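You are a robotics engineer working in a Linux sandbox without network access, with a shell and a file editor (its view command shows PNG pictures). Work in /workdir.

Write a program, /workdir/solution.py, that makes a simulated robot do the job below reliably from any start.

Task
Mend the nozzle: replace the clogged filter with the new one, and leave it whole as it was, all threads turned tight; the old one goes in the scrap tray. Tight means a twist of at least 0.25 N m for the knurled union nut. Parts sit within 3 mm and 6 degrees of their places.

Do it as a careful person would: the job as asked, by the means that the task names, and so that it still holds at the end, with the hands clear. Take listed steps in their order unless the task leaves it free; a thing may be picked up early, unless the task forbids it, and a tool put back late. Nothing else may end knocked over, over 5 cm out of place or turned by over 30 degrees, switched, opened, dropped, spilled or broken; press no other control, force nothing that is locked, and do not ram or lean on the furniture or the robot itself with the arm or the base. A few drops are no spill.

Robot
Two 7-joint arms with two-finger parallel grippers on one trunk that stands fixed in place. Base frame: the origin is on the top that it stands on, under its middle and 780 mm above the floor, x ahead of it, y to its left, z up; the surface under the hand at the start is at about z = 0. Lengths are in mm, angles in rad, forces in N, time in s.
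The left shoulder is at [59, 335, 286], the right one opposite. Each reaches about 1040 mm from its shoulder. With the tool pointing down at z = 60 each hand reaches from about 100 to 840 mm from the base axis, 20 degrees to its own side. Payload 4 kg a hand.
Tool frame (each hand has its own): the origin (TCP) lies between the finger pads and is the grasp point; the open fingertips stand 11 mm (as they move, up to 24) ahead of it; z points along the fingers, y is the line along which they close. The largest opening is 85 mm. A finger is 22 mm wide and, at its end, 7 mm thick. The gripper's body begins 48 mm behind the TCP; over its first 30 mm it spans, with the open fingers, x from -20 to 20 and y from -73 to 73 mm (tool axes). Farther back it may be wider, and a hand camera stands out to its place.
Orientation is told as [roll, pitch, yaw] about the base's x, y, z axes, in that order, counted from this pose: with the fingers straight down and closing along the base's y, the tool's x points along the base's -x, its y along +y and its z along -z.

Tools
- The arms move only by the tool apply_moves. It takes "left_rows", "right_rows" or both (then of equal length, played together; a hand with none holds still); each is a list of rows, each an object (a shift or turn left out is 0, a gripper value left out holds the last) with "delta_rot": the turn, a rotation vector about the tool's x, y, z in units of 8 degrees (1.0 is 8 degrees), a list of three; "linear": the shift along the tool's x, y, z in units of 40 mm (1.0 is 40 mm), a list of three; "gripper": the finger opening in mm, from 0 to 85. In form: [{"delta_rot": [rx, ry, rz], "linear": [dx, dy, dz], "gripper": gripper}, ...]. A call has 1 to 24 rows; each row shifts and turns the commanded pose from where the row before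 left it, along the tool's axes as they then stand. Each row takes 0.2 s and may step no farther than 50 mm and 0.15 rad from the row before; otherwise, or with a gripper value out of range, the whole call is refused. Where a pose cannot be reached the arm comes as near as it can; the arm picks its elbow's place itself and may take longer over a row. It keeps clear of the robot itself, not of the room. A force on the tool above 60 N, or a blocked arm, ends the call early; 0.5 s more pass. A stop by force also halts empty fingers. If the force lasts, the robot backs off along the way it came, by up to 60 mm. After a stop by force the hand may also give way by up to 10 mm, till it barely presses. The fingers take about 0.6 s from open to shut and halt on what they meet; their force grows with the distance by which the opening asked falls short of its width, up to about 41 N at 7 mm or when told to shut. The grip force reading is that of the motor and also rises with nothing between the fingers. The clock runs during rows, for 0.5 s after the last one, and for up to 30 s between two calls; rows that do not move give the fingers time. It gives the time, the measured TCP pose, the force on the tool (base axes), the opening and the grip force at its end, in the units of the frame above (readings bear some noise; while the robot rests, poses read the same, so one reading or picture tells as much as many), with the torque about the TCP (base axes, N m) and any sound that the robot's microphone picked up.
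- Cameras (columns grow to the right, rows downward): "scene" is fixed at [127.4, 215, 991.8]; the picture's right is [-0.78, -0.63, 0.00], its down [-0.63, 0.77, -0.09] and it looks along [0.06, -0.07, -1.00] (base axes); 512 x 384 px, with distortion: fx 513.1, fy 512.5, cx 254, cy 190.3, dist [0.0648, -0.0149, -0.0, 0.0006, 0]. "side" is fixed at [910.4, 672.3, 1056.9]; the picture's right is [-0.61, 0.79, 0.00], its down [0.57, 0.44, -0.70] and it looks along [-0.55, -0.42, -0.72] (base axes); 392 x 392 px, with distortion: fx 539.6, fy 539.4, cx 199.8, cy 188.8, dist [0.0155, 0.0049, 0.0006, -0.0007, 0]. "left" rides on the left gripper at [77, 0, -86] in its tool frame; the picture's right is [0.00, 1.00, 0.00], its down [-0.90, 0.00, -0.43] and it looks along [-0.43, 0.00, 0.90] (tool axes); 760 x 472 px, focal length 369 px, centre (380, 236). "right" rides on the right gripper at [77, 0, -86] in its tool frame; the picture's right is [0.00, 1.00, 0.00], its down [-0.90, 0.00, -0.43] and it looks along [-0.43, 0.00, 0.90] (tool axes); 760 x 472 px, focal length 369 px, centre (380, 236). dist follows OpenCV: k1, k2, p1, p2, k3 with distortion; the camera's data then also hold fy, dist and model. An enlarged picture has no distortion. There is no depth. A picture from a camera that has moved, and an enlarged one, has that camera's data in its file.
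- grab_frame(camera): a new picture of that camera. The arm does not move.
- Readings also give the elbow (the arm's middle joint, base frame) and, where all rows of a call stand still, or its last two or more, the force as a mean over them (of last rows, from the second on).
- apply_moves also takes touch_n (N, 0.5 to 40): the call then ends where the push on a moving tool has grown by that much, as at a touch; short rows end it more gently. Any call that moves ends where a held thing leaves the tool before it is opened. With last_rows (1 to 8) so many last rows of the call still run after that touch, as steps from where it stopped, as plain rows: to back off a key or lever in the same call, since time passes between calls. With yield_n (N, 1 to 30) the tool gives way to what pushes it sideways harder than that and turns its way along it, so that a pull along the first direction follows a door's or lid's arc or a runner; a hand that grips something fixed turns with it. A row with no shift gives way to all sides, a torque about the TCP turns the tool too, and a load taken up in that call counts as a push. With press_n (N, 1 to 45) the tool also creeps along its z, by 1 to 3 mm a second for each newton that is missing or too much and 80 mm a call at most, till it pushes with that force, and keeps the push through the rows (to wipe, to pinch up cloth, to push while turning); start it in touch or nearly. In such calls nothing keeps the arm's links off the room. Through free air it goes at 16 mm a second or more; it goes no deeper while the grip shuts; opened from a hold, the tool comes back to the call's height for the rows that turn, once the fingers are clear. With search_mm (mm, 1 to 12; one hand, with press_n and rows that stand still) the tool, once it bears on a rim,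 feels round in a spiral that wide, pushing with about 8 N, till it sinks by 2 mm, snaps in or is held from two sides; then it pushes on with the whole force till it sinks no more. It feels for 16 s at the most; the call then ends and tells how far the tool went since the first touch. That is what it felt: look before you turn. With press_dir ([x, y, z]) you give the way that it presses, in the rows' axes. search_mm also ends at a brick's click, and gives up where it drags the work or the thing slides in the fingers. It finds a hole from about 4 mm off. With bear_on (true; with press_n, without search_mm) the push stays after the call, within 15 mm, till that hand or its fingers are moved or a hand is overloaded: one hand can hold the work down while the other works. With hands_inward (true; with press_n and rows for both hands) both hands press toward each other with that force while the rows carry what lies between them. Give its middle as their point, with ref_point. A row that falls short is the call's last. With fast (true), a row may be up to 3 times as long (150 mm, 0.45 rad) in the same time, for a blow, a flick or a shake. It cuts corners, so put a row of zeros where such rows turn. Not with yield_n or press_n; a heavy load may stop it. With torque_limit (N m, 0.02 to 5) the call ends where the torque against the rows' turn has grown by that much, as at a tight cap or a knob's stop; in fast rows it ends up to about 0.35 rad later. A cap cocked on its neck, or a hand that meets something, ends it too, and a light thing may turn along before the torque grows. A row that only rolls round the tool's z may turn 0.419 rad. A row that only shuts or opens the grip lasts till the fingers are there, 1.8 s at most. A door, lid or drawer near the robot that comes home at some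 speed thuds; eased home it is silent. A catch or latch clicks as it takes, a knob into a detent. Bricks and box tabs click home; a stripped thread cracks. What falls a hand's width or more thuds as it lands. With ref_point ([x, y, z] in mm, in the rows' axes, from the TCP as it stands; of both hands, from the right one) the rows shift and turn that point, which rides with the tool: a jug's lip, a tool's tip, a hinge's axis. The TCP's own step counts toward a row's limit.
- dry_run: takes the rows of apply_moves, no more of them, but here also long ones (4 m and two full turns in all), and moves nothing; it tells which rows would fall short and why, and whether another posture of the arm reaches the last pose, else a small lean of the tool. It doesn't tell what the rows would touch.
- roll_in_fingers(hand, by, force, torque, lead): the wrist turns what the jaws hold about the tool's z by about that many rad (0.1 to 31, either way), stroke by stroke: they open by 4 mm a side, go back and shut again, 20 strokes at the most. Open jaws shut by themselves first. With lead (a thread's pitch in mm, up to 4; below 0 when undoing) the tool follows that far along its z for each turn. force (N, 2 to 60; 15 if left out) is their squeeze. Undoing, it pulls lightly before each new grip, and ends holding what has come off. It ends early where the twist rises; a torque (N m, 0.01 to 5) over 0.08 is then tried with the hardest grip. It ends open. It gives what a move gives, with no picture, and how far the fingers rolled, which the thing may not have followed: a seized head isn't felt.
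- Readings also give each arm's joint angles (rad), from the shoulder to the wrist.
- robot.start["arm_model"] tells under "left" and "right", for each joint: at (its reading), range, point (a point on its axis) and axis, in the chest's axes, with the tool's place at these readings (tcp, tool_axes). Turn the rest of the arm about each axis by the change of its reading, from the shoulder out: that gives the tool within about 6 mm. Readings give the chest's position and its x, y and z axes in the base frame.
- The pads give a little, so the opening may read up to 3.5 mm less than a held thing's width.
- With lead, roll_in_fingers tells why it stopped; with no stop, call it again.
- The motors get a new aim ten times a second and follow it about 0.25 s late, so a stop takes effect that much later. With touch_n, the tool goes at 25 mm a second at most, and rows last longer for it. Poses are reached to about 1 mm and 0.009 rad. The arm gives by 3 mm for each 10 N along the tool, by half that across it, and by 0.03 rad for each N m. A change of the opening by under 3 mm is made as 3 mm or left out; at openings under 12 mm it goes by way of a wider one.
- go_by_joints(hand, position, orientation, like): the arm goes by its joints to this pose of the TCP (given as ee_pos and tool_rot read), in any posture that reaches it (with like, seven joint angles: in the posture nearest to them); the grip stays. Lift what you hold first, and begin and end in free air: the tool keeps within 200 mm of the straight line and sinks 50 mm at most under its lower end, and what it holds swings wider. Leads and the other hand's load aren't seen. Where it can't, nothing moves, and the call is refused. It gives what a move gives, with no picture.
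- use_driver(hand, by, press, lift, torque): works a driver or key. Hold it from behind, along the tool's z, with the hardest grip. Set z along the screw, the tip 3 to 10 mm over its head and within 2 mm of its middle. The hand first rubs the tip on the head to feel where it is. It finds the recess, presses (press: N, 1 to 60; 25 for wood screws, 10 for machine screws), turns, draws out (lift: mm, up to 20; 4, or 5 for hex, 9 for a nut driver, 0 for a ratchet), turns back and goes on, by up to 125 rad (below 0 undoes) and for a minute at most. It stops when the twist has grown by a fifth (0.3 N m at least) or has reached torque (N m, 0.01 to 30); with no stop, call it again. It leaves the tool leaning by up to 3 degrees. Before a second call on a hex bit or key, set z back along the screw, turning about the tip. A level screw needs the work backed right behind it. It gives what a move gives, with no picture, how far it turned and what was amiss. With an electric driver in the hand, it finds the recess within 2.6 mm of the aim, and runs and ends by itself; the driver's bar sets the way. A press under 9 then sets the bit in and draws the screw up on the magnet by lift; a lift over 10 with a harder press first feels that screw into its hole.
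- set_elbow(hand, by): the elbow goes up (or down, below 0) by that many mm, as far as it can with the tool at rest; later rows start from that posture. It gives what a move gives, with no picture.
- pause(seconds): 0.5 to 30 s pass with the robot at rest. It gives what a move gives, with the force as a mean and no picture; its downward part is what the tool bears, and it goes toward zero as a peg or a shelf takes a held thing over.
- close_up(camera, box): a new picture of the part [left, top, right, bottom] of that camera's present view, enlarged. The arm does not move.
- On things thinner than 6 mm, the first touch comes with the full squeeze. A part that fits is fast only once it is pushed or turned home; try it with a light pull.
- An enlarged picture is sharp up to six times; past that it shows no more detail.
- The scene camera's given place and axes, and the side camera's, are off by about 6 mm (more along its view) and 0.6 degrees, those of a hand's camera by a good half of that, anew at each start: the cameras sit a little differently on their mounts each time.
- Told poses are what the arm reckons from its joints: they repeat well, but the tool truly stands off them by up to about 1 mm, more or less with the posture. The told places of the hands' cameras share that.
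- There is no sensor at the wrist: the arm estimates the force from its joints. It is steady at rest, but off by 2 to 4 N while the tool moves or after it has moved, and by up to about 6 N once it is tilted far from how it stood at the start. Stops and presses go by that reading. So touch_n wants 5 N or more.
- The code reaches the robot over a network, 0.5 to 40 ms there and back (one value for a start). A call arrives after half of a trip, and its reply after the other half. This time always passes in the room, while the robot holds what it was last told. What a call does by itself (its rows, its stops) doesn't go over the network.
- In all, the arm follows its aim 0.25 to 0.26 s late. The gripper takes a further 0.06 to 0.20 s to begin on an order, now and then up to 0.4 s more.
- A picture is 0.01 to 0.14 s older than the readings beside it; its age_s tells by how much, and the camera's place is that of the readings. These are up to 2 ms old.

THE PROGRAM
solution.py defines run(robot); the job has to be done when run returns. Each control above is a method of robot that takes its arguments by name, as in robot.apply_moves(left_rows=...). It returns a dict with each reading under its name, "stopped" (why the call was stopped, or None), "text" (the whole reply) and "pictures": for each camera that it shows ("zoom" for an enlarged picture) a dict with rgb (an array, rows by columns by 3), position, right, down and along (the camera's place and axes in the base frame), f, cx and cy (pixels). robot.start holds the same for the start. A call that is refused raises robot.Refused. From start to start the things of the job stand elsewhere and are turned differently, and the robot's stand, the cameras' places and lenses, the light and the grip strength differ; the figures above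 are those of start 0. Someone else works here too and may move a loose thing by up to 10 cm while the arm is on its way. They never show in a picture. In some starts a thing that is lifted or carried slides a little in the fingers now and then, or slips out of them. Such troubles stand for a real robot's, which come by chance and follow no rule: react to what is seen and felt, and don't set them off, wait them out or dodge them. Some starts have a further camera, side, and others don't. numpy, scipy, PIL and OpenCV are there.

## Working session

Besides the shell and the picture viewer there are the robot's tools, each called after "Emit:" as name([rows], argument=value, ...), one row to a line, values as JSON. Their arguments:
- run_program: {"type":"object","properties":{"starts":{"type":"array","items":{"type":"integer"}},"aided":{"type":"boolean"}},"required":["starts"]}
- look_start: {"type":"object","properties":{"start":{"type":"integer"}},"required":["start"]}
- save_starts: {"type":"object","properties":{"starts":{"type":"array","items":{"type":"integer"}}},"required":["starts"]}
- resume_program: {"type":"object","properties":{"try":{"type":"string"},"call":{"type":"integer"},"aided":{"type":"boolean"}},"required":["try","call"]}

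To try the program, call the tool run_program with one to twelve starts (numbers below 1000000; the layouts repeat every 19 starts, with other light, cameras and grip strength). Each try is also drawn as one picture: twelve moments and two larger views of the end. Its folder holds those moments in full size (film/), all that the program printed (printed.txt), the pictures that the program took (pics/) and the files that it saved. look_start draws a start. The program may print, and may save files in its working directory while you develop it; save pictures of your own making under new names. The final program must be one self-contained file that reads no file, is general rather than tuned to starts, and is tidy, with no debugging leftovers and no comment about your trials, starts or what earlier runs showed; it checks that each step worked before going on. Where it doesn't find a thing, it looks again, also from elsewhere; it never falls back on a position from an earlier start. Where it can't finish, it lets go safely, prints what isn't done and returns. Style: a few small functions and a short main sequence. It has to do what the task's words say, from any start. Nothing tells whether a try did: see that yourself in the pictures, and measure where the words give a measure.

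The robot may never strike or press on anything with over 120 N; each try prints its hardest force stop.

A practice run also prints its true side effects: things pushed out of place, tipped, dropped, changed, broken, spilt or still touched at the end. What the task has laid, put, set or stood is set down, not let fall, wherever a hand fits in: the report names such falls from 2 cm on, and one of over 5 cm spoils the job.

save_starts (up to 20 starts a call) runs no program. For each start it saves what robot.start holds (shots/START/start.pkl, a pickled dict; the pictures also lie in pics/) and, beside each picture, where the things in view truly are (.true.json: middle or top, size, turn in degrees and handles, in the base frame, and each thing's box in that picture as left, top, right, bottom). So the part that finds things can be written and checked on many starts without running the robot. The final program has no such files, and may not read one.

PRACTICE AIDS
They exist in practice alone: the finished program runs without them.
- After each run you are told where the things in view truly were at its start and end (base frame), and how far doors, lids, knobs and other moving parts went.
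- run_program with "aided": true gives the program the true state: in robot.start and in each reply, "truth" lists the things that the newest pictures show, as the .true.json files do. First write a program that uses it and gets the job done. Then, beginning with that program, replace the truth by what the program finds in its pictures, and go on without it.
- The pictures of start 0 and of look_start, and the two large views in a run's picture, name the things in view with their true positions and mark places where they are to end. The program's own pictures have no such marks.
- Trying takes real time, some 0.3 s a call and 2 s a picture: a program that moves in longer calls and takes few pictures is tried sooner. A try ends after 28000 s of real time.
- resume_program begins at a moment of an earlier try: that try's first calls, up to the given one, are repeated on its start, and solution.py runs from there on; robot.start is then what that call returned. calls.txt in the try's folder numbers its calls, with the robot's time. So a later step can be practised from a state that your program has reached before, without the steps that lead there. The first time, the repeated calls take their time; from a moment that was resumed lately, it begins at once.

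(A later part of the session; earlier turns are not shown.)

```bash
cd /workdir && for s in 46 58; do echo == $s; n=$(grep -n "SHIFT holder2" runs/024_start$s/log.txt | head -1 | cut -d: -f1); tail -n +$n runs/024_start$s/log.txt | sed -E 's/ Tz[^ ]*//; s/hand out of reach, approached as far as the arm can/OOR/' | grep -v "FIT fit_fallen" | cut -c1-175 | head -$([ $s = 46 ] && echo 36 || echo 75); done
```

```text
== 46
SHIFT holder2 nozzle holder [75.17 57.37  0.  ]
>> place ['nozzle holder'] 
  t246.6 r p[182.1 131.8 137.4] h1.05 l0.004 o16.0 F[-0.9, 0.8, -0.6] q3 -0.407 q7 -0.508  new [182, 132, 116] y-101 t0
  t248.2 r p[212.9  26.  136.5] h0.53 l0.002 o16.0 F[-1.8, 1.6, -0.9] q3 -0.284 q7 -0.803  new [213, 26, 115] y-131 t0
>> check_held ['nozzle holder', ''] 
  t248.9 r p[212.7  26.2 136.4] h0.53 l0.002 o16.0 F[-1.8, 1.6, -0.9] q3 -0.284 q7 -0.803  new [213, 27, 115] y-131 t0
  PIC v34_sight.pkl
  FIT sight n9 share 0.09 at [198.58  10.1   -0.01] yaw 84.4 tilt 0.0 moved [-0.06  0.44 -0.01]
>> find ['nozzle holder'] 
  t251.7 r p[269.4 147.  346.6] h1.17 l0.006 o16.0 F[-1.4, 0.6, 0.3] q3 -0.421 q7 -0.136  new [269, 147, 325] y-94 t0
  PIC v35_overlook.pkl
  PIC v36_sight.pkl
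  FIT sight n9 share 0.37 at [ 503.69 -190.05    0.05] yaw 90.2 tilt 0.2 moved [-0.31 -0.05  0.05]
  PIC v37_sight.pkl
  FIT sight n9 share 0.26 at [435.95  11.93  -0.01] yaw 90.5 tilt 0.1 moved [-0.05 -0.07 -0.01]
  PIC v38_sight.pkl
  FIT sight n9 share 0.40 at [158.23 -26.18   0.12] yaw 154.8 tilt 0.0 moved [ 0.23 -0.18  0.12]
  t255.3 r p[204.4 245.7 361.4] h1.34 l0.602 o16.0 F[-0.1, 1.1, 0.0] q3 -0.492 q7 -0.185  new [207, 258, 344] y-81 t35
  PIC v39_overlook.pkl
  t257.6 r p[327.8 144.3 347.2] h1.06 l0.002 o16.0 F[-1.8, 1.6, -1.0] q3 -0.377 q7 -0.12  new [328, 145, 326] y-100 t0
  PIC v40_overlook.pkl
  PIC v41_sight.pkl
  FIT sight n9 share 0.36 at [436.02 -36.32   0.  ] yaw 90.1 tilt 0.0 moved [ 0.02 -0.32  0.  ]
  PIC v42_sight.pkl
  FIT sight n9 share 0.40 at [ 503.44 -189.35    0.08] yaw 90.8 tilt 0.1 moved [-0.56  0.65  0.08]
  PIC v43_sight.pkl
  FIT sight n9 share 0.42 at [503.08 201.59  -0.01] yaw 90.1 tilt 0.1 moved [ 1.08 -0.41 -0.01]
  t261.7 r p[238.  459.9 350.3] h1.35 l0.700 o15.6 F[-1.6, 1.2, -0.5] q3 -0.372 q7 -0.152  new [240, 474, 334] y-84 t40
  PIC v44_overlook.pkl
  t264.3 r p[357.4 216.8 371.1] h1.08 l0.400 o15.6 F[-1.0, 0.3, 0.1] q3 -0.401 q7 -0.143  new [361, 225, 351] y-103 t23
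  PIC v45_overlook.pkl
  PIC v46_sight.pkl
  FIT sight n9 share 0.25 at [503.76 361.25   0.01] yaw 0.0 tilt 0.1 moved [-0.24 -0.75  0.01]
  PIC v47_sight.pkl
  FIT sight n9 share 0.25 at [503.76 361.17  -0.02] yaw 0.1 tilt 0.1 moved [-0.24  1.17 -0.02]
  PIC v48_sight.pkl
== 58
SHIFT holder2 nozzle holder [ 41.75 -44.33   0.  ]
>> place ['nozzle holder'] 
  t219.5 l p[250.8 410.6 139.6] h0.26 l0.176 o16.1 F[-0.1, -0.5, -1.1] q3 0.492 q7 0.248  new [248, 410, 116] y-103 t0
  t222.4 l p[297.4 219.7 137.7] h-1.04 l0.173 o15.6 F[-0.1, 0.7, -0.3] q3 0.017 q7 0.428  new [296, 222, 114] y-180 t0
>> check_held ['nozzle holder', ''] 
  t223.1 l p[297.3 220.  137.9] h-1.04 l0.173 o15.6 F[-0.1, 0.7, -0.3] q3 0.017 q7 0.428  new [296, 223, 115] y-180 t0
  PIC v28_sight.pkl
  FIT sight n9 share 0.21 at [284.45 233.83  -0.05] yaw 127.7 tilt 0.0 moved [-0.17 -0.01 -0.05]
>> find ['nozzle holder'] 
  t225.7 l p[417.7 164.7 323.1] h-0.53 l0.108 o0.0 F[-2.1, 0.7, -0.8] q3 0.143 q7 0.127 ['heard: thud', 'stopped in row 9 (left hand): the held thing left the tool; the comman
PRINT The left hand did not get to [441. 153. 336.]; trying again.
>> place ['nozzle holder'] 
  t226.4 l p[417.8 164.7 323.1] h-0.53 l0.106 o0.0 F[-2.4, 0.5, -0.2] q3 0.143 q7 0.126  
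  t228.7 l p[296.3 220.8 137.8] h-0.52 l0.175 o0.0 F[-0.4, -0.5, 1.7] q3 0.108 q7 0.106  
>> check_held ['nozzle holder', ''] 
  t229.4 l p[296.6 220.7 138.1] h-0.52 l0.173 o0.0 F[-0.6, -0.5, 1.6] q3 0.11 q7 0.106  
  t230.8 l p[297.1 220.9 139.6] h-0.52 l0.174 o70.4 F[-0.3, 0.3, 1.8] q3 0.105 q7 0.101  
PRINT The new filter slipped out of the fingers; trying again.
  PIC v29_sight.pkl
  FIT sight n10 share 0.22 at [278.62 241.86   0.09] yaw 123.6 tilt 0.0 moved [-0.01  0.02  0.09]
>> find ['nozzle holder'] 
  t233.4 l p[441.  153.8 336.6] h-0.43 l0.105 o85.1 F[-0.8, 0.5, 0.0] q3 0.162 q7 0.054  
  PIC v30_overlook.pkl
  PIC v31_sight.pkl
  FIT sight n10 share 0.24 at [503.26 270.05  -0.05] yaw 3.0 tilt 0.0 moved [-0.74  0.05 -0.05]
  PIC v32_sight.pkl
  FIT sight n10 share 0.30 at [502.03 270.2   -0.29] yaw 0.3 tilt 0.2 moved [ 0.03  0.2  -0.29]
  PIC v33_sight.pkl
  FIT sight n10 share 0.76 at [253.15 264.85  -0.96] yaw 107.1 tilt 0.2 moved [-0.85  0.85 -0.96]
PRINT The nozzle holder was not where it had been; trying again.
  PIC v34_sight.pkl
  FIT sight n10 share 0.76 at [253.27 264.79  -0.9 ] yaw 107.1 tilt 0.2 moved [ 0.12 -0.06 -0.9 ]
  FIT shows_seated n1 share 0.16 at [253.31 264.92  47.1 ] yaw 107.1 tilt 0.2 moved [0.04 0.13 0.  ]
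>> find_fallen ['new filter'] 
  t239.8 l p[272.1 595.7 300.9] h0.84 l0.005 o85.1 F[-1.2, -1.0, 0.1] q3 0.789 q7 0.154  
  t243.3 r p[245.8 252.  373. ] h1.26 l0.393 o85.1 F[-0.1, -1.3, -0.3] q3 -0.56 q7 -0.209  
  PIC v35_overlook.pkl
  PIC v36_<genexpr>.pkl
  PIC v37_<genexpr>.pkl
  PIC v38_<genexpr>.pkl
  PIC v39_<genexpr>.pkl
  PIC v40_<genexpr>.pkl
PRINT The new filter was not in the nozzle holder; trying again.
>> pick ['new filter', 'nozzle holder'] 
>> calibrate [] 
  t253.0 r p[424.1 151.9  70.4] h-0.61 l0.176 o70.4 F[-0.5, -0.4, 0.7] q3 -0.122 q7 -1.417  
  PIC v41_sight.pkl
  FIT sight n1 share 0.92 at [396.51 173.     8.08] yaw -36.7 tilt 88.7 moved [-0.36 -0.01 -0.03]
  t253.9 r p[425.3 151.7  64.3] h-0.62 l0.176 o36.3 F[-0.5, 0.4, 0.6] q3 -0.12 q7 -1.421  
  t256.1 r p[426.2 151.9  36.1] h-0.62 l0.175 o36.3 F[-0.4, -0.3, 1.7] q3 -0.133 q7 -1.424 ['stopped in row 1 (right hand): the force on the tool changed by as much as was ask
  t257.2 r p[426.1 152.   36.1] h-0.62 l0.173 o36.3 F[-0.7, -0.6, 2.8] q3 -0.131 q7 -1.422 ['stopped in row 1 (right hand): the force on the tool changed by as much as was ask
  t257.9 r p[425.9 151.7  35.9] h-0.62 l0.173 o36.3 F[0.6, 0.8, 2.6] q3 -0.131 q7 -1.422  
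  t258.8 r p[426.  151.3  80.1] h-0.62 l0.174 o36.3 F[-0.1, -0.4, 0.9] q3 -0.129 q7 -1.431  
PRINT The fingers did not get hold of the new filter; trying again.
>> pick ['new filter', 'nozzle holder'] 
>> calibrate [] 
  t260.9 r p[425.  151.5  70.4] h-0.63 l0.176 o70.4 F[-0.3, -0.2, 1.1] q3 -0.115 q7 -1.431  
  PIC v42_sight.pkl
  FIT sight n1 share 0.91 at [396.48 172.97   8.09] yaw -36.9 tilt 89.0 moved [-0.03 -0.03  0.01]
  t262.3 r p[424.9 151.3  63.8] h-0.63 l0.176 o36.3 F[0.6, 0.3, 0.3] q3 -0.115 q7 -1.428  
  t263.0 r p[425.5 151.7  65.2] h-0.63 l0.174 o36.3 F[0.4, 0.5, -0.4] q3 -0.117 q7 -1.422  
  t265.0 r p[425.4 152.   36.2] h-0.62 l0.174 o36.3 F[-0.1, 0.1, 1.1] q3 -0.112 q7 -1.414 ['stopped in row 1 (right hand): the force on the tool changed by as much as was aske
  t266.1 r p[425.9 152.9  35.9] h-0.62 l0.172 o36.3 F[-1.3, 0.5, 1.7] q3 -0.11 q7 -1.412 ['stopped in row 1 (right hand): the force on the tool changed by as much as was asked
  t266.9 r p[425.7 152.5  35.7] h-0.62 l0.174 o36.3 F[0.2, 1.6, 1.5] q3 -0.112 q7 -1.41  
  t267.8 r p[425.7 151.8  80.1] h-0.62 l0.174 o36.3 F[-0.6, -0.3, -1.1] q3 -0.108 q7 -1.422  
PRINT The fingers did not get hold of the new filter; trying again.
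>> pick ['new filter', 'nozzle holder'] 
>> calibrate [] 
  t269.8 r p[425.5 151.5  70.9] h-0.63 l0.176 o70.4 F[-0.3, -0.3, 1.0] q3 -0.098 q7 -1.412  
  PIC v43_sight.pkl
  FIT sight n1 share 0.92 at [396.42 173.12   8.01] yaw -37.0 tilt 89.0 moved [-0.06  0.15 -0.08]
  t271.1 r p[425.3 151.3  63.7] h-0.63 l0.176 o36.3 F[-0.5, -0.2, 1.3] q3 -0.096 q7 -1.41  
  t271.8 r p[426.1 152.   64.9] h-0.63 l0.176 o36.3 F[-1.1, -0.2, 0.2] q3 -0.096 q7 -1.412  
  t274.0 r p[425.8 152.   35.9] h-0.63 l0.175 o36.3 F[0.0, -0.4, 0.6] q3 -0.093 q7 -1.401 ['stopped in row 1 (right hand): the force on the tool changed by as much as was aske
  t275.1 r p[426.3 152.9  35.6] h-0.63 l0.171 o36.3 F[-0.6, -1.1, 2.2] q3 -0.089 q7 -1.405 ['stopped in row 1 (right hand): the force on the tool changed by as much as was ask
```

```bash
cd /workdir && wc -l src/*.py && cat src/e_job.py
```

```text
  112 src/a_geometry.py
  227 src/b_vision.py
  178 src/c_hand.py
  183 src/d_bench.py
  390 src/e_job.py
   62 src/z_dev.py
 1152 total


# ---------------------------------------------------------------- the job

TILTS = np.radians(range(-40, 41, 5))           # between the hand and a standing part
LYING_TILTS = np.radians(range(-90, -49, 5))    # between the hand and a fallen one
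HOVER = 45.0                # a part is looked at from this far above its grasp
OVER_NOZZLE = 74.0          # and the whole nozzle from this far above the nut's grasp
TIGHT = 0.35                # the twist that counts as tight: 0.25 N m and the reading's noise


def pinch(part, tilt):
    """The tool's pose in a part's frame: the pads' lowest corner is at its waist, and clear of what it lies on."""
    axes, cos, sin = tilted(0, tilt), np.cos(tilt), abs(np.sin(tilt))
    off_table = max(0, 10 * sin + 11 * cos + 1.5 - part.width / 2) if tilt < TILTS[0] else 0
    pads = np.array([-off_table, 0, part.waist + 10 * cos + 11 * sin])
    return frame(pads - (fingertip(part.width) - 10) * axes[:, 2], axes)


def sideways(pose):
    """Whether the fingers lie more level than upright; they then hide from the camera what is below them."""
    return slope_of(-pose[:3, 2]) > np.pi / 4


class Job:
    def __init__(self, robot):
        self.bench = Bench()
        self.hands = [Hand(robot, 'left'), Hand(robot, 'right')]
        self.hand = self.hands[0]
        self.held = self.grasp = self.take = self.source = self.undisturbed = None

    # ------------------------------------------------------------ looking

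    def use(self, hand):
        for other in self.hands:
            if other is not hand:
                other.stand_aside()
        self.hand = hand

    def overlook(self, point):
        """Chart the bench round a point; tells whether the hand could get a view of it."""
        for pose in self.hand.lookouts(at_height(point, 0)):
            if self.hand.reachable([pose]).all():
                self.hand.travel(pose, height=260, opening=None if self.held else 85)
                self.bench.chart = Chart(self.hand.look())
                return True
        return False

    def find(self, *seats):
        """Look for seats from above: first round where they last were, then all along the bench."""
        bench, missing = self.bench, list(seats)
        points = [origin(seat.pose) for seat in seats if seat.pose is not None]
        points += [self.hands[0].shoulder + (x, y, 0) for x, y in ((160, 0), (200, -300), (200, 250), (300, -100))]
        for point in points:
            if missing and self.overlook(point):
                for seat in list(missing):
                    guesses = bench.chart.patches(seat.tone, seat.size, min(seat.rim, 20))
                    if any(bench.sight(self.hand, seat, guess, FOUND) for guess in guesses[:3]):
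                        missing.remove(seat)
        if missing:
            raise Failed(f'the {missing[0].name} was not found')

    def find_fallen(self, part):
        """Look for a part wherever the bench has changed; a place where it was missed before counts for less."""
        def worth(fit):
            return fit[1] - 0.1 * sum(np.linalg.norm(origin(fit[0]) - place) < 10 for place in part.missed)

        bench, (hand, chart), last = self.bench, self.undisturbed, origin(part.seat.pose)
        twin = {bench.old: bench.new, bench.new: bench.old}.get(part)
        part.missed.append(last)
        for hand, point in [(hand, origin(bench.holder.pose))] + [(hand, last) for hand in self.hands]:
            self.use(hand)
            places = sorted(bench.chart.changes(chart), key=lambda p: apart(p, last)) if self.overlook(point) else []
            places = [p for p in places if not twin or apart(p, origin(twin.seat.pose)) > twin.seat.size[0] / 2]
            best = max((bench.fit_fallen(hand.look(p, 50), part, p) for p in places[:6]), key=worth, default=None)
            if best and worth(best) > FOUND:
                part.seat = Seat('place where it fell', pose=best[0], level=False)
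                return
        raise Failed(f'the {part.name} was not found')

    def look_at(self, seat):
        """Make sure of a seat's place from where the hand is; gives the view."""
        before, thing = origin(seat.pose), seat if seat.shape else self.bench.parts_in(seat)[0]
        view = self.bench.sight(self.hand, seat, seat.pose)
        if view is None:
            (self.find if seat.shape else self.find_fallen)(thing)
        if view is None or apart(before, origin(seat.pose)) > (14 if self.hand.calibrated else 25):
            raise Again(f'the {thing.name} was not where it had been')
        return view

    def check_seated(self, part):
        seat = part.seat
        if not self.bench.shows_seated(self.look_at(seat), part):
            self.find_fallen(part)
            raise Again(f'the {part.name} was not in the {seat.name}')

    def calibrate(self):
        """Find how the camera sits on the hand, by looking at the holder from three sides."""
        hand, holder, views, poses = self.hand, self.bench.holder, [], []
        if hand.calibrated:
            return
        rise = OVER_NOZZLE if self.bench.tip.seat is holder else OVER_NOZZLE - 20
        tilt, first, last = self.plan_strokes([hand], rise)
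        for heading in np.linspace(first, last, 3)[::-1 if hand.rolled > 0 else 1]:
            hand.travel(self.nut_pose(heading, tilt, rise), height=rise + 78, opening=85)
            views.append(self.look_at(holder))
            poses.append(holder.pose)
        error, holder.pose, disagreement = mount_error(views, poses)
        if disagreement > 2:
            raise Again('the views of the holder disagree')
        hand.mount, hand.calibrated = hand.mount @ error, True

    # ------------------------------------------------------------ the nut

    def nut_pose(self, heading, tilt, rise):
        axes = tilted(heading, tilt)
        return frame(at_height(origin(self.bench.holder.pose), NUT_SEATED + 13.5 + rise) - 10.5 * axes[:, 2], axes)

    def plan_strokes(self, hands, rise):
        """Take the hand that swings farthest round the nozzle; gives its tilt and its first and last heading."""
        def longest(headings, good):
            labels, count = ndimage.label(good)
            return max((headings[labels == k + 1] for k in range(count)), key=len, default=[])

        options = []
        for hand in hands:
            headings = bearing_of(origin(self.bench.holder.pose) - hand.shoulder) + np.linspace(-2, 2, 17)
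            for tilt in TILTS:
                sweep = longest(headings, [hand.margin(self.nut_pose(h, tilt, rise)) > 0 for h in headings])
                worth = len(sweep) * (0.5 - 0.5 * abs(tilt) if tilt else 1) + (hand is self.hand)
                options += [(worth, hand, tilt, sweep)] if len(sweep) > 3 else []
        for _, hand, tilt, sweep in sorted(options, key=lambda option: -option[0]):
            self.use(hand)
            sweep = longest(sweep, hand.reachable([self.nut_pose(h, tilt, rise) for h in sweep]))
            if len(sweep) > 3:
                return tilt, sweep[0], sweep[-1]
        self.hand.stand_aside()
        raise Again('no hand can swing round the nozzle')

    def swing(self, start, end, tilt, step, **options):
        """Roll the hand round the nozzle; when it grips the nut, it follows the thread."""
        hand, bench = self.hand, self.bench
        lead = LEAD if hand.grips(NUT_WIDTH) else 0
        headings = np.linspace(start, end, int(abs(end - start) / (min(step, 0.14) if tilt else step)) + 2)
        rises = np.clip(bench.nut_rise + lead * (headings - start), 0, THREAD)
        poses = [self.nut_pose(h, tilt, rise) for h, rise in zip(headings, rises)]
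        stopped = hand.follow(poses[1:] if np.allclose(poses[0], hand.aim, atol=1e-3) else poses, **options)
        middle = (start + end) / 2
        reached = middle + wrap(heading_and_lean(hand.aim)[0] - middle)
        bench.nut_rise = np.clip(bench.nut_rise + lead * (reached - start), 0, THREAD)
        return reached, stopped

    def stroke(self, heading, end, tilt, idle_twists):
        """Turn the gripped nut; where it resists, feel the twist at rest. Tells whether it stands fast."""
        hand, bench, way = self.hand, self.bench, np.sign(end - heading)
        for _ in range(30):
            if way * (end - heading) < 0.05:
                return False
            if not hand.grips(NUT_WIDTH):
                raise Again('the fingers have no hold on the nut')
            step = 0.1 if bench.nut_rise + LEAD * (end - heading) < 0.6 else 0.24
            limit = 2.0 if way > 0 and bench.nut_rise < THREAD / 2 else 0.45
            heading, stopped = self.swing(heading, end, tilt, step, torque_limit=limit)
            if not stopped:
                idle_twists.append(hand.twist)
            for _ in range(3 if stopped else 0):
                heading, _ = self.swing(heading, heading + 0.05 * way, tilt, 0.1)
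                if way * (np.median(idle_twists[:7]) - hand.twist) > TIGHT:
                    return True
        raise Again('the hand did not get round the nozzle')

    def strokes(self, angle, first, last, tilt):
        """Grip, turn, let go and swing back until the nut has gone this far; tells whether it stood fast before."""
        hand, idle_twists, end = self.hand, [self.hand.twist], first
        for done in np.arange(0, angle - 0.1, abs(last - first)):
            if end != first:
                hand.grip(58)
                self.swing(end, first, tilt, 0.4)
            hand.settle(self.nut_pose(first, tilt, self.bench.nut_rise), within=1.0)
            hand.grip(0)
            end = first + np.clip(last - first, done - angle, angle - done)
            if self.stroke(first, end, tilt, idle_twists):
                return True
        return False

    def turn_nut(self, by):
        """Turn the nut up its thread, or down if `by` is below 0; tells whether it came to stand fast."""
        bench = self.bench
        tilt, *ends = self.plan_strokes(self.hands, THREAD / 2)
        hand, (first, last) = self.hand, ends if by > 0 else ends[::-1]
        self.calibrate()
        hand.travel(self.nut_pose(first, tilt, OVER_NOZZLE), height=150, opening=66)
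        bench.measure_nut(self.look_at(bench.holder))
        hand.move(self.nut_pose(first, tilt, bench.nut_rise + 30))
        try:
            if hand.lower(self.nut_pose(first, tilt, bench.nut_rise)) > 4:
                raise Again('the fingers did not get round the nut')
            fast = self.strokes(abs(by), first, last, tilt)
        finally:
            hand.withdraw(66, OVER_NOZZLE - bench.nut_rise)
        bench.measure_nut(self.look_at(bench.holder))
        return fast

    def undo_nut(self):
        """A nut that has caught on the start of its thread comes off only after it was turned on a little."""
        if self.bench.nut_rise > THREAD - 2.5:
            self.turn_nut(-2.0)
        if self.turn_nut((THREAD - self.bench.nut_rise) / LEAD + 3.5) or self.bench.nut_rise < THREAD - 2.5:
            raise Again('the nut is still on its thread')

    def tighten_nut(self):
        if not self.turn_nut(-self.bench.nut_rise / LEAD - 4 * np.pi):
            raise Again('the nut did not come tight')
        if self.bench.nut_rise > 2:
            self.turn_nut((THREAD - self.bench.nut_rise) / LEAD + 3.5)
            raise Again('the nut jammed before it was down')

    # ------------------------------------------------------------ the parts

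    def holds(self, part, seat, grasp):
        """All the tool poses that hold a part in a seat by this grasp."""
        return [site @ grasp for site in self.bench.sites(part, seat, lying=sideways(grasp))]

    def nearest_hold(self, part, seat, grasp, pose):
        return min(self.holds(part, seat, grasp), key=lambda hold: abs(hold - pose)[:3, :3].sum())

    def best_hold(self, hand, part, seat, grasp, roll, least=4):
        """The hold that the hand takes most easily from this roll, as (cost, pose); the pose is None without one."""
        options, lift = [(np.inf, None)], max(HOVER, self.bench.lift(part, seat))
        for pose in self.holds(part, seat, grasp):
            margin = min(hand.margin(pose), hand.margin(raised(pose, lift)))
            if margin > least and self.bench.headroom(pose) > least - 4:
                rolled = hand.roll(pose)
                cost = 0.1 * max(0, abs(rolled) - 1.5) + 0.02 * abs(rolled - roll) + 0.005 * max(0, 25 - margin)
                options.append((cost + (abs(rolled) > 2.55) + 0.2 * self.bench.crowding(pose), pose))
        return min(options, key=lambda option: option[0])

    def plan_transfer(self, part, seat):
        """Take the hand that brings a part to a seat with the least lean; gives its grasp and its first hold."""
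        options = []
        for hand in self.hands:
            for grasp in [pinch(part, tilt) for tilt in (LYING_TILTS if part.seat.lying() else TILTS)]:
                cost, take = self.best_hold(hand, part, part.seat, grasp, hand.rolled)
                more, put = self.best_hold(hand, part, seat, grasp, hand.roll(take)) if cost < np.inf else (0, None)
                if put is not None:
                    lean = max(slope_of(-take[:3, 2]), slope_of(-put[:3, 2]))
                    options.append((cost + more + lean + 0.1 * (hand is not self.hand), hand, grasp, take, put))
        for _, hand, grasp, take, put in sorted(options, key=lambda option: option[0]):
            self.use(hand)
            if all(hand.reachable([raised(pose, HOVER), pose]).all() for pose in (take, put)):
                return grasp, take
        self.hand.stand_aside()
        raise Again(f'no hand can bring the {part.name} to the {seat.name}')

    def pick(self, part, seat):
        """Take a part out of its seat, by a grasp that will do for the next seat too."""
        grasp, take = self.plan_transfer(part, seat)
        hand = self.hand
        self.calibrate()
        hand.travel(raised(self.nearest_hold(part, part.seat, grasp, take), HOVER), opening=70)
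        self.check_seated(part)
        take = self.nearest_hold(part, part.seat, grasp, take)
        hand.move(raised(take, 38), opening=part.width + 20)
        hand.settle(raised(take, 38))
        if hand.lower(take) < 4:
            hand.grip(0)
        if not hand.grips(part.width):
            hand.withdraw(part.width + 20, HOVER)
            raise Again(f'the fingers did not get hold of the {part.name}')
        hand.move(raised(take, 14), touch_n=12)
        if hand.pose[2, 3] < take[2, 3] + 11 and hand.grips(part.width):
            hand.move(take, step=3)
            hand.withdraw(part.width + 20, HOVER)
            if part is self.bench.tip and part.seat is self.bench.holder:
                persist(self.undo_nut)
            raise Again(f'the {part.name} did not come free')
        self.held, self.grasp, self.take, self.source, part.seat = part, grasp, take, part.seat, None

    def carry(self, pose):
        """Lift the held part gently over all that stands about, and bring the hand to a pose."""
        hand, below = self.hand, self.held.hang + np.linalg.norm(origin(self.grasp))
        height = max(CLUTTER, self.bench.top(self.bench.holder)) + CLEAR + below
        if not hand.move(raised(hand.aim, max(0, height - hand.aim[2, 3])), step=7):
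            hand.follow(hand.way(pose, height, step=30))

    def check_held(self, seat, put):
        """If the part has left the fingers on its way to a seat, it is looked for first at the nearer end."""
        hand, part = self.hand, self.held
        hand.grip(0)
        if hand.opening < 5:
            if apart(origin(self.take), origin(hand.pose)) < apart(origin(put), origin(hand.pose)):
                seat, put = self.source, self.take
            self.held, part.seat = None, seat
            hand.travel(raised(put, HOVER), opening=70)
            raise Again(f'the {part.name} slipped out of the fingers')

    def measure_grasp(self):
        """See how the part lies in the fingers now."""
        expected = self.hand.pose @ np.linalg.inv(self.grasp)
        view = self.hand.look(placed(expected, self.held.length / 2 * UP), 48)
        pose, share = self.bench.fit_held(view, self.held, expected)
        if share > SEEN:
            self.grasp = np.linalg.inv(pose) @ view.tool

    def place(self, seat):
        """Carry the held part to a seat and set it down there."""
        hand, part = self.hand, self.held
        lift, put = self.bench.lift(part, seat), self.best_hold(hand, part, seat, self.grasp, hand.rolled, -4)[1]
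        if put is None:
            if seat is not self.source:
                self.place(self.source)
            raise Again(f'the {seat.name} needs another grasp')
        self.carry(raised(put, lift))
        self.check_held(seat, put)
        if seat.shape and not sideways(put):
            self.look_at(seat)
        self.measure_grasp()
        put = self.nearest_hold(part, seat, self.grasp, put)
        poised = raised(put, lift - CLEAR + 10)
        hand.travel(poised, height=min(hand.aim[2, 3], put[2, 3] + lift))
        hand.settle(poised, within=0.6)
        self.check_held(seat, put)
        if hand.lower(put, beyond=4) > 4.5 and hand.opening > 5:
            raise Again(f'the {part.name} did not go down into the {seat.name}')
        hand.withdraw(part.width + 16, HOVER)
        hand.grip(70)
        self.held, part.seat = None, seat

    def transfer(self, part, seat):
        if part.seat is not seat:
            if self.held is None:
                self.pick(part, seat)
            self.place(seat)
        self.check_seated(part)

    def set_aside(self, part):
        """Stand a part on a bare spot of the table."""
        if self.held is None:
            self.overlook(origin(self.bench.holder.pose))
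            self.undisturbed = self.undisturbed or (self.hand, self.bench.chart)
        grasp = pinch(part, 0) if self.held is None else self.grasp
        for hand in sorted(self.hands, key=lambda hand: hand is not self.hand):
            for point in self.bench.free_spots():
                spot = Seat('table', pose=frame(point))
                if self.best_hold(hand, part, spot, grasp, 0)[0] < 0.03:
                    return self.transfer(part, spot)
        raise Failed(f'there is no room for the {part.name} on the table')

    def leave(self):
        """Set down what is still held, and take the hands away."""
        if self.held:
            try:
                self.place(self.source)
            except (Again, Failed):
                if self.held:
                    self.hand.lower(raised(self.hand.aim, 25 - self.hand.aim[2, 3]))
                    self.hand.grip(self.held.width + 18)
        self.hand.stand_aside()


def persist(step, *arguments):
    for _ in range(8):
        try:
            return step(*arguments)
        except Again as why:
            print(f'{str(why).capitalize()}; trying again.')
    raise Failed('it went wrong too often')


def run(robot):
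    job = Job(robot)
    bench = job.bench
    steps = [('find the nozzle, the new filter and the tray', job.find, bench.holder, bench.stand, bench.tray),
             ('undo the union nut', job.undo_nut),
             ('take off the tip with the nut', job.set_aside, bench.tip),
             ('put the clogged filter in the scrap tray', job.transfer, bench.old, bench.tray),
             ('put in the new filter', job.transfer, bench.new, bench.holder),
             ('put the tip back', job.transfer, bench.tip, bench.holder),
             ('tighten the union nut', job.tighten_nut)]
    try:
        while steps:
            persist(*steps[0][1:])
            steps.pop(0)
        print('The nozzle is mended.')
    except (Failed, robot.Refused) as why:
        print(f'Stopped: {why}. Not done: ' + '; '.join(step[0] for step in steps) + '.')
    try:
        job.leave()
    except (Again, robot.Refused) as why:
        print(f'The hands may not be clear: {why}.')
```

```bash
cd /workdir && cat src/d_bench.py src/c_hand.py
```

```text
# ---------------------------------------------------------------- the things

HOLDER = ([Block(120, 90, 0, 16), Lathe((15.6, 48), (15.6, 64)), Lathe((9.4, 64))]
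          + [Block(44, 13.6, 16, 28.3, at=(0, y)) for y in (-25.1, 25.1)]
          + [Lathe((3.8, 29.2), at=(x, y)) for x in (-13, 13) for y in (-25, 25)])
STAND = [Block(60, 50, 0, 14), Lathe((8.8, 14))]
TRAY = [Block(109, 79, 27, 28)]
NUT_SEATED = 54.0               # the height of the nut's foot when it is tight
NUT_WIDTH = 45.0
THREAD, LEAD = 8.0, 1 / np.pi   # the thread's length, and its rise for each radian
CLUTTER = 65.0                  # the height allowed for other things in the strip where the work is done
CLEAR = 28.0                    # a carried part passes this far over things, since it may slide down in the fingers
STRIP, MACHINES = 400.0, 200.0  # where that strip ends, and the height allowed for what stands beyond it
SEEN, FOUND = 0.45, 0.55        # the share of an outline to be met where a thing is expected, and elsewhere
ON_TABLE = (9, 9, 0.3, 0.002, 0.002, 0.1)
NEAR_TABLE = (9, 9, 5, 0.01, 0.01, 0.1)
FALLEN = (9, 9, 1, 0.04, 0.04, 0.1)


def filter_shape(base):
    return [Lathe((8, 1), (8, 42), (5, 46), base=base)]


def tip_shape(base):
    return [Lathe((12, 22), (12, 42), (4.5, 55), (1.2, 57), base=base)]


def nut_shape(base):
    return [Lathe((23, 0), (22, 22), base=base), Lathe((12.75, 22), base=base)]


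def toppled(bearing):
    """The axes of a round part that lies with its top towards `bearing`."""
    return turned(bearing * UP) @ turned([0, np.pi / 2, 0])


class Seat:
    """Something that a part can stand in; without a shape, the spot where a part was set down or has fallen."""

    def __init__(self, name, shape=(), tone=None, size=(50, 50), floor=0, rim=0, pose=None, level=True):
        self.name, self.shape, self.tone, self.size = name, list(shape), tone, size
        self.floor, self.rim, self.pose, self.level = floor, rim, pose, level

    def lying(self):
        return slope_of(self.pose[:3, 2]) > 1


class Part:
    """A round part, which the fingers hold no lower than `waist` above its foot; a nut may hang below that."""

    def __init__(self, name, shape, width, length, waist, seat, hang=0):
        self.name, self.shape, self.seat, self.missed = name, shape, seat, []
        self.width, self.length, self.waist, self.hang = width, length, waist, hang

    def whole(self, standing=False):
        return self.shape(0) + (nut_shape(0 if standing else -self.hang) if self.hang else [])


class Bench:
    """What is known of the things of the job, and how pictures bring it up to date."""

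    def __init__(self):
        self.holder = Seat('nozzle holder', HOLDER, tone=(-0.14, -0.57, 0.09), size=(120, 90), floor=48, rim=64)
        self.stand = Seat('filter stand', STAND, tone=(0.8, -0.29, 0.0), size=(60, 50), floor=4, rim=14)
        self.tray = Seat('scrap tray', TRAY, tone=(0.1, 1.35, 0.17), size=(110, 80), floor=4, rim=28)
        self.tip = Part('nozzle tip', tip_shape, width=24, length=57, waist=23.5, seat=self.holder, hang=10)
        self.old = Part('clogged filter', filter_shape, width=16, length=46, waist=21, seat=self.holder)
        self.new = Part('new filter', filter_shape, width=16, length=46, waist=21, seat=self.stand)
        self.nut_rise, self.chart = 0.0, None

    def parts_in(self, seat):
        return [part for part in (self.tip, self.old, self.new) if part.seat is seat]

    def base(self, part, seat):
        """The height of a part's foot in a seat."""
        return seat.rim if part is self.tip else seat.floor

    def top(self, seat, without=None):
        return max([seat.rim] + [self.base(p, seat) + p.length for p in self.parts_in(seat) if p is not without])

    def lift(self, part, seat):
        """How far a part has to rise to be well clear of its seat."""
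        return self.top(seat, without=part) - self.base(part, seat) + part.hang + CLEAR

    def sites(self, part, seat, lying=False):
        """The poses that a round part may be taken to have in a seat; only the tray takes a lying one."""
        if seat.lying():
            return [frame(origin(seat.pose), toppled(bearing_of(seat.pose[:3, 2])))]
        foot = at_height(origin(seat.pose), self.base(part, seat)) if seat.level else origin(seat.pose)
        lay = frame((-28, 0, part.width / 2), toppled(0)) if lying and seat is self.tray else frame()
        return [pose @ lay for pose in yawed(frame(foot), np.radians(range(0, 360, 15)))]

    def shape(self, seat):
        """A seat's shape with all that stands in it."""
        if not seat.shape:
            return self.parts_in(seat)[0].whole(standing=True)
        solids = [solid for part in self.parts_in(seat) for solid in part.shape(self.base(part, seat))]
        return seat.shape + solids + (nut_shape(NUT_SEATED + self.nut_rise) if self.tip.seat is seat else [])

    def headroom(self, pose):
        """The room, in mm, between the bulk of a hand and the table, the nozzle and the machines."""
        balls = placed(pose, BALLS)
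        nozzle = np.maximum(balls[:, 2] - self.top(self.holder), apart(balls, origin(self.holder.pose)) - 18)
        machines = max(balls[-1, 2] - MACHINES, STRIP - balls[-1, 0]) - RADII[-1]
        return min((np.minimum(balls[:, 2] - 5, nozzle) - RADII).min(), machines)

    def crowding(self, pose):
        """How far, in mm, the bulk of a hand comes into the room allowed for other things."""
        balls = placed(pose, BALLS)
        low = np.any([apart(balls, origin(seat.pose)) < seat.size[1] + 25 for seat in (self.holder, self.stand)], 0)
        room = np.maximum(balls[:, 2] - np.where(low, 30, CLUTTER), [self.chart.room_at(b) for b in balls])
        return max(0, (RADII - room).max())

    def ground(self, point):
        """The height of what a fallen part rests on at this place: the table, a plate, a clamp or the nozzle's rim."""
        foot = at_height(point, -2) + grid(5, 5)
        return max((level for level in (15, 28, self.holder.rim) for seat in (self.holder, self.stand)
                    for solid in seat.shape if solid.contains(local(seat.pose, foot + level * UP)).any()), default=0)

    def free_spots(self):
        """Bare places on the table that are out of the way of the work, the nearest to the nozzle first."""
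        cells, room = self.chart.CELLS[::3, ::3], self.chart.room[::3, ::3]
        gaps = np.array([apart(cells, origin(seat.pose)) for seat in (self.holder, self.stand, self.tray)])
        good = (room > 42) & (gaps.min(0) > 115) & (cells[..., 0] < STRIP - 80)
        return cells[good][np.argsort((gaps[0] - 2 * np.minimum(room, 65))[good])]

    def sight(self, hand, seat, guess, least=SEEN):
        """Look closely for a seat near a pose, and note where it is; gives the view, or None if it isn't there."""
        if seat.level:
            guess = frame(at_height(origin(guess), 0), turned(bearing_of(guess[:3, 0]) * UP))
        slack = FALLEN if not seat.level else ON_TABLE if hand.calibrated else NEAR_TABLE
        view, shape = hand.look(placed(guess, self.top(seat) / 2 * UP), 28 + 0.3 * seat.size[0]), self.shape(seat)
        poses = yawed(guess, np.linspace(-0.24, 0.24, 7))
        pose, share = view.fit(shape, view.search(shape, poses, grid(20, 2)), slack)
        if share < least:
            return None
        seat.pose = pose
        return view

    def fit_fallen(self, view, part, point):
        """The pose of a part that stands or lies where a view shows a point, and the share of its outline met."""
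        fits, shape, ray = [(frame(), 0)], part.whole(standing=True), point - origin(view.camera)
        postures = [(level, part.length / 2, [np.eye(3)]) for level in (0, 15, self.holder.rim)]
        postures += [(level, part.width / 2, [toppled(way + b) for b in np.arange(0, np.pi, 0.175)])
                     for level in (0, 15) for way in (0, np.pi) if part is not self.tip]
        for level, rise, turns in postures:
            middle = point + ray * (level + rise - point[2]) / ray[2]
            poses = [frame(middle, axes) @ frame(-part.length / 2 * UP) for axes in turns]
            pose, share = view.fit(shape, view.search(shape, poses, grid(24, 2)), FALLEN)
            if self.ground(placed(pose, part.length / 2 * UP)) == level:
                fits.append((pose, share))
        return max(fits, key=lambda fit: fit[1])

    def fit_held(self, view, part, expected):
        """The pose of a part between the fingers, and the share of its outline that was met."""
        shape, axes, pads = part.whole(), view.tool[:3, :3], frame(placed(view.tool, 13 * UP))
        swung = [nudged(pads, [0, 0, 0, 0, angle, 0], axes) @ np.linalg.inv(pads) @ expected
                 for angle in np.linspace(-0.36, 0.36, 13)]
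        slid = view.search(shape, swung, grid(16, 1, axes[:, 0], axes[:, 2]) + 7 * axes[:, 2])
        still = view.fit(shape, expected, (0.7, 0.7, 1.5, 0.01, 0.02, 0.01), axes)
        moved = view.fit(shape, slid, (4, 0.7, 4, 0.01, 0.1, 0.01), axes)
        return moved if moved[1] > still[1] + 0.05 else still

    def shows_seated(self, view, part):
        """Whether a view of its seat shows the part: its head, or in the tray a patch that is not the tray's hue."""
        seat = part.seat
        if seat is self.tray:
            floor = placed(seat.pose, grid(28, 2, first=(1.5, 0, 0)) + 12 * UP)
            hues = sample(view.tones(1.5), view.pixels(floor[view.shows(floor)]))[:, 1]
            return (hues < np.median(hues) - 0.6).mean() > 0.03
        foot, play = raised(seat.pose, self.base(part, seat)), (0.3, 0.3, 0.1, 0, 0, 0)
        return not seat.shape or view.fit(part.shape(0), foot, play, above=part.length - 20)[1] > SEEN

    def measure_nut(self, view):
        """Note how far the nut stands above its seat."""
        shape = nut_shape(NUT_SEATED)
        pose = view.search(shape, [self.holder.pose], np.arange(-1, THREAD + 3)[:, None] * UP)
        pose, share = view.fit(shape, pose, (0.05, 0.05, 3, 0, 0, 0))
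        if share < 0.33:
            raise Again('the nut was not seen')
        self.nut_rise = float(np.clip(pose[2, 3] - self.holder.pose[2, 3], 0, THREAD))


# ---------------------------------------------------------------- moving

WRIST = 310.0               # from the TCP back to the wrist's centre
REACH = (258.0, 722.0)      # usable distances from shoulder to wrist
OVERHEAD = 150.0            # the wrist keeps this far from straight above the shoulder
CRUISE = 175.0              # an empty hand at this height passes over the nozzle
BALLS = np.array([(77, 0, -90), (55, 25, -165), (55, -25, -165), (0, 45, -60), (0, -45, -60), (0, 0, -110),
                  (0, 0, -210), (0, 0, -WRIST)], float)
RADII = np.array([26, 35, 35, 26, 26, 42, 48, 55], float)   # with BALLS, the bulk of camera, gripper and wrist


class Hand:
    """One arm with its gripper and camera: its readings, its reach and its moves."""

    def __init__(self, robot, side):
        self.robot, self.side = robot, side
        models, chest = robot.start['arm_model'], np.array(robot.start['chest position'])
        self.shoulder = at_height(chest + models[side]['point'][0], chest[2])
        self.posts = np.array([chest] + [chest + model['point'][0] for model in models.values()])
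        self.roll_sign = -np.sign(np.dot(models[side]['axis'][6], np.array(models[side]['tool_axes'])[2]))
        self.read(robot.start)
        self.aim = self.pose
        self.lens = robot.start['pictures'][side]
        camera = frame(self.lens['position'], np.transpose([self.lens[k] for k in ('right', 'down', 'along')]))
        self.mount, self.calibrated = np.linalg.inv(self.pose) @ camera, False

    def read(self, reply):
        def value(name):
            return np.array(reply[f'{self.side}_{name}'], float)
        self.angles, self.joints = value('tool_rot').tolist(), value('joint angles').tolist()
        axes = Rotation.from_euler('xyz', self.angles).as_matrix() @ np.diag([-1.0, 1.0, -1.0])
        self.pose, self.opening = frame(value('ee_pos'), axes), float(value('opening'))
        self.twist, self.rolled = value('wrist_torque')[2], self.roll_sign * self.joints[6]

    def look(self, point=None, reach=None):
        """A view of all that the camera sees, or an enlarged one of what lies within `reach` of a point."""
        if point is None:
            picture = self.robot.grab_frame(camera=self.side)['pictures'][self.side]
        else:
            whole = View(self.lens, self.pose, self.mount, self.opening)
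            middle, half = np.clip(whole.pixels(point), 0, whole.size), reach * whole.scale(point)
            box = np.clip([middle - half, middle + half], 0, whole.size).astype(int)
            picture = self.robot.close_up(camera=self.side, box=box.ravel().tolist())['pictures']['zoom']
        return View(picture, self.pose, self.mount, self.opening)

    def arm(self, pose):
        """From the shoulder to the wrist."""
        return origin(pose) - WRIST * pose[:3, 2] - self.shoulder

    def roll(self, pose):
        """How far the last joint stands from its middle in this pose."""
        return wrap(heading_and_lean(pose)[0] - bearing_of(self.arm(pose)))

    def margin(self, pose):
        """The room, in mm, that a pose leaves to the arm's limits and to the robot's own posts."""
        arm, balls = self.arm(pose), placed(pose, BALLS)
        gaps = apart(balls[:, None], self.posts).min(1) - RADII - np.interp(balls[:, 2], [150, 220], [52, 66])
        return min(np.linalg.norm(arm) - REACH[0], REACH[1] - np.linalg.norm(arm), np.hypot(*arm[:2]) - OVERHEAD,
                   100 * (2.95 - abs(self.roll(pose))), gaps.min())

    def line(self, start, end, step=45.0, turn=0.14):
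        """Poses along a straight way; the hand rolls the way round that its last joint allows."""
        (h0, lean0), (_, lean1) = heading_and_lean(start), heading_and_lean(end)
        near = bearing_of(self.arm(start)) + (self.rolled if np.allclose(start[:3, :3], self.aim[:3, :3]) else 0)
        h0, h1 = near + wrap(h0 - near), bearing_of(self.arm(end)) + self.roll(end)
        if np.allclose(start[:3, :3], end[:3, :3], atol=0.05):
            h1 = h0 + wrap(h1 - h0)
        shift, swing = origin(end) - origin(start), abs(h1 - h0) + np.linalg.norm(lean1 - lean0)
        count = int(max(np.linalg.norm(shift) / step, swing / turn)) + 1
        return [frame(origin(start) + s * shift, tool_axes(h0 + s * (h1 - h0), lean0 + s * (lean1 - lean0)))
                for s in np.arange(1, count + 1) / count]

    def eased(self, pose):
        """The pose, shifted level as far as it takes to leave some margin."""
        shifts = [frame(r * along(b)) for r in (8, 16, 25, 36, 50, 70, 100, 150) for b in np.arange(0, 6.2, 0.39)]
        return pose if self.margin(pose) > 4 else max(
            shifts @ pose, key=lambda p: min(self.margin(p), 10) - 0.2 * apart(origin(p), origin(pose)))

    def way(self, pose, height, step=45.0, turn=0.14):
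        """Poses that lead up to `height`, across and round the posts, and down to the pose."""
        first, last = [self.eased(raised(p, height - p[2, 3])) if p[2, 3] < height else p for p in (self.aim, pose)]
        tightest = min(self.line(first, last), key=self.margin)
        poses = [self.aim]
        for end in first, self.eased(tightest), last, pose:
            if not np.allclose(end, poses[-1], atol=1e-4):
                poses += self.line(poses[-1], end, step, turn)
        return poses[1:]

    def rows(self, poses):
        steps = [np.linalg.inv(a) @ b for a, b in zip([self.aim] + poses, poses)]
        return [{'linear': (origin(step) / 40).round(6).tolist(),
                 'delta_rot': (Rotation.from_matrix(step[:3, :3]).as_rotvec(degrees=True) / 8).round(6).tolist()}
                for step in steps]

    def reachable(self, poses):
        """Ask the robot which of these poses it would reach, one after the other."""
        lead = self.way(poses[0], CRUISE, step=400, turn=1.5)[:-1]
        text = self.robot.dry_run(**{f'{self.side}_rows': self.rows(lead + poses)})['text']
        short = re.search(r'fall short: row ([\d, ]+)', text)
        rows = [int(number) for number in re.findall(r'\d+', short.group(1))] if short else []
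        return ~np.isin(len(lead) + 1 + np.arange(len(poses)), rows)

    def follow(self, poses, opening=None, **options):
        """Go through the poses; tells whether the move was stopped or fell short."""
        for first in range(0, len(poses), 24):
            rows = self.rows(poses[first:first + 24])
            if opening is not None:
                rows[0]['gripper'] = float(opening)
            reply = self.robot.apply_moves(**{f'{self.side}_rows': rows}, **options)
            self.read(reply)
            self.aim = poses[first + len(rows) - 1]
            if reply['stopped'] or np.linalg.norm(origin(self.aim) - origin(self.pose)) > 20:
                self.aim = self.pose
                return True
        return False

    def move(self, pose, step=45.0, **options):
        return self.follow(self.line(self.aim, pose, step), **options)

    def grip(self, opening):
        self.read(self.robot.apply_moves(**{f'{self.side}_rows': [{'gripper': float(opening)}]}))

    def grips(self, width):
        return abs(self.opening - width) < 4

    def settle(self, pose, within=0.8):
        """In free air, take out what is left between the measured pose and the wanted one."""
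        for _ in range(3):
            off = (origin(pose) - origin(self.pose)) * [1, 1, 0.6]
            if np.linalg.norm(off) < within and np.allclose(pose[:3, :3], self.pose[:3, :3], atol=0.016 * within):
                return
            self.aim = self.pose
            if np.linalg.norm(off) > 15 + within:
                break
            self.move(pose)
        if np.linalg.norm(origin(pose) - origin(self.pose)) > 2 + within:
            raise Again(f'the {self.side} hand did not get to {origin(pose).round()}')

    def travel(self, pose, height=CRUISE, opening=None, step=45.0):
        self.follow(self.way(pose, height, step), opening)
        self.settle(pose, within=4)

    def lower(self, pose, beyond=0.0):
        """Go down to a pose, and that much farther, unless something is touched; gives how high above it that was."""
        for _ in range(2):
            self.move(raised(pose, -beyond), touch_n=7)
            if self.pose[2, 3] - pose[2, 3] < 2.5:
                break
        return self.pose[2, 3] - pose[2, 3]

    def withdraw(self, opening, by):
        self.grip(opening)
        self.move(raised(self.aim, by))

    def unwind(self):
        """Where the first and third joints have wound up against each other, turn them back; the tool stays."""
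        first, second, third, fourth, _, sixth, last = self.joints
        if abs(third) > 0.8:
            with suppress(self.robot.Refused):
                self.read(self.robot.go_by_joints(
                    hand=self.side, position=origin(self.pose).tolist(), orientation=self.angles,
                    like=[wrap(first - third), abs(second), 0, fourth, 0, sixth, last]))
                self.aim = self.pose

    def stand_aside(self):
        bearing = 0.9 if self.side == 'left' else -0.15
        pos = at_height(self.shoulder + 340 * along(bearing), 300)
        if np.linalg.norm(origin(self.pose) - pos) > 30:
            self.travel(frame(pos, tilted(bearing + np.clip(self.rolled, -1.6, 1.6), 0)), height=260)
            self.unwind()

    def lookouts(self, point):
        """Poses from which the camera overlooks the bench round a point, the easiest first."""
        poses = [frame(axes=tilted(bearing_of(point - self.shoulder), tilt)) for tilt in np.arange(0.1, -0.75, -0.1)]
        poses = [frame(point - placed(pose @ self.mount, 480 * UP)) @ pose for pose in poses]
        return sorted((pose for pose in poses if self.margin(pose) > 0), key=lambda pose: -min(self.margin(pose), 60))
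```

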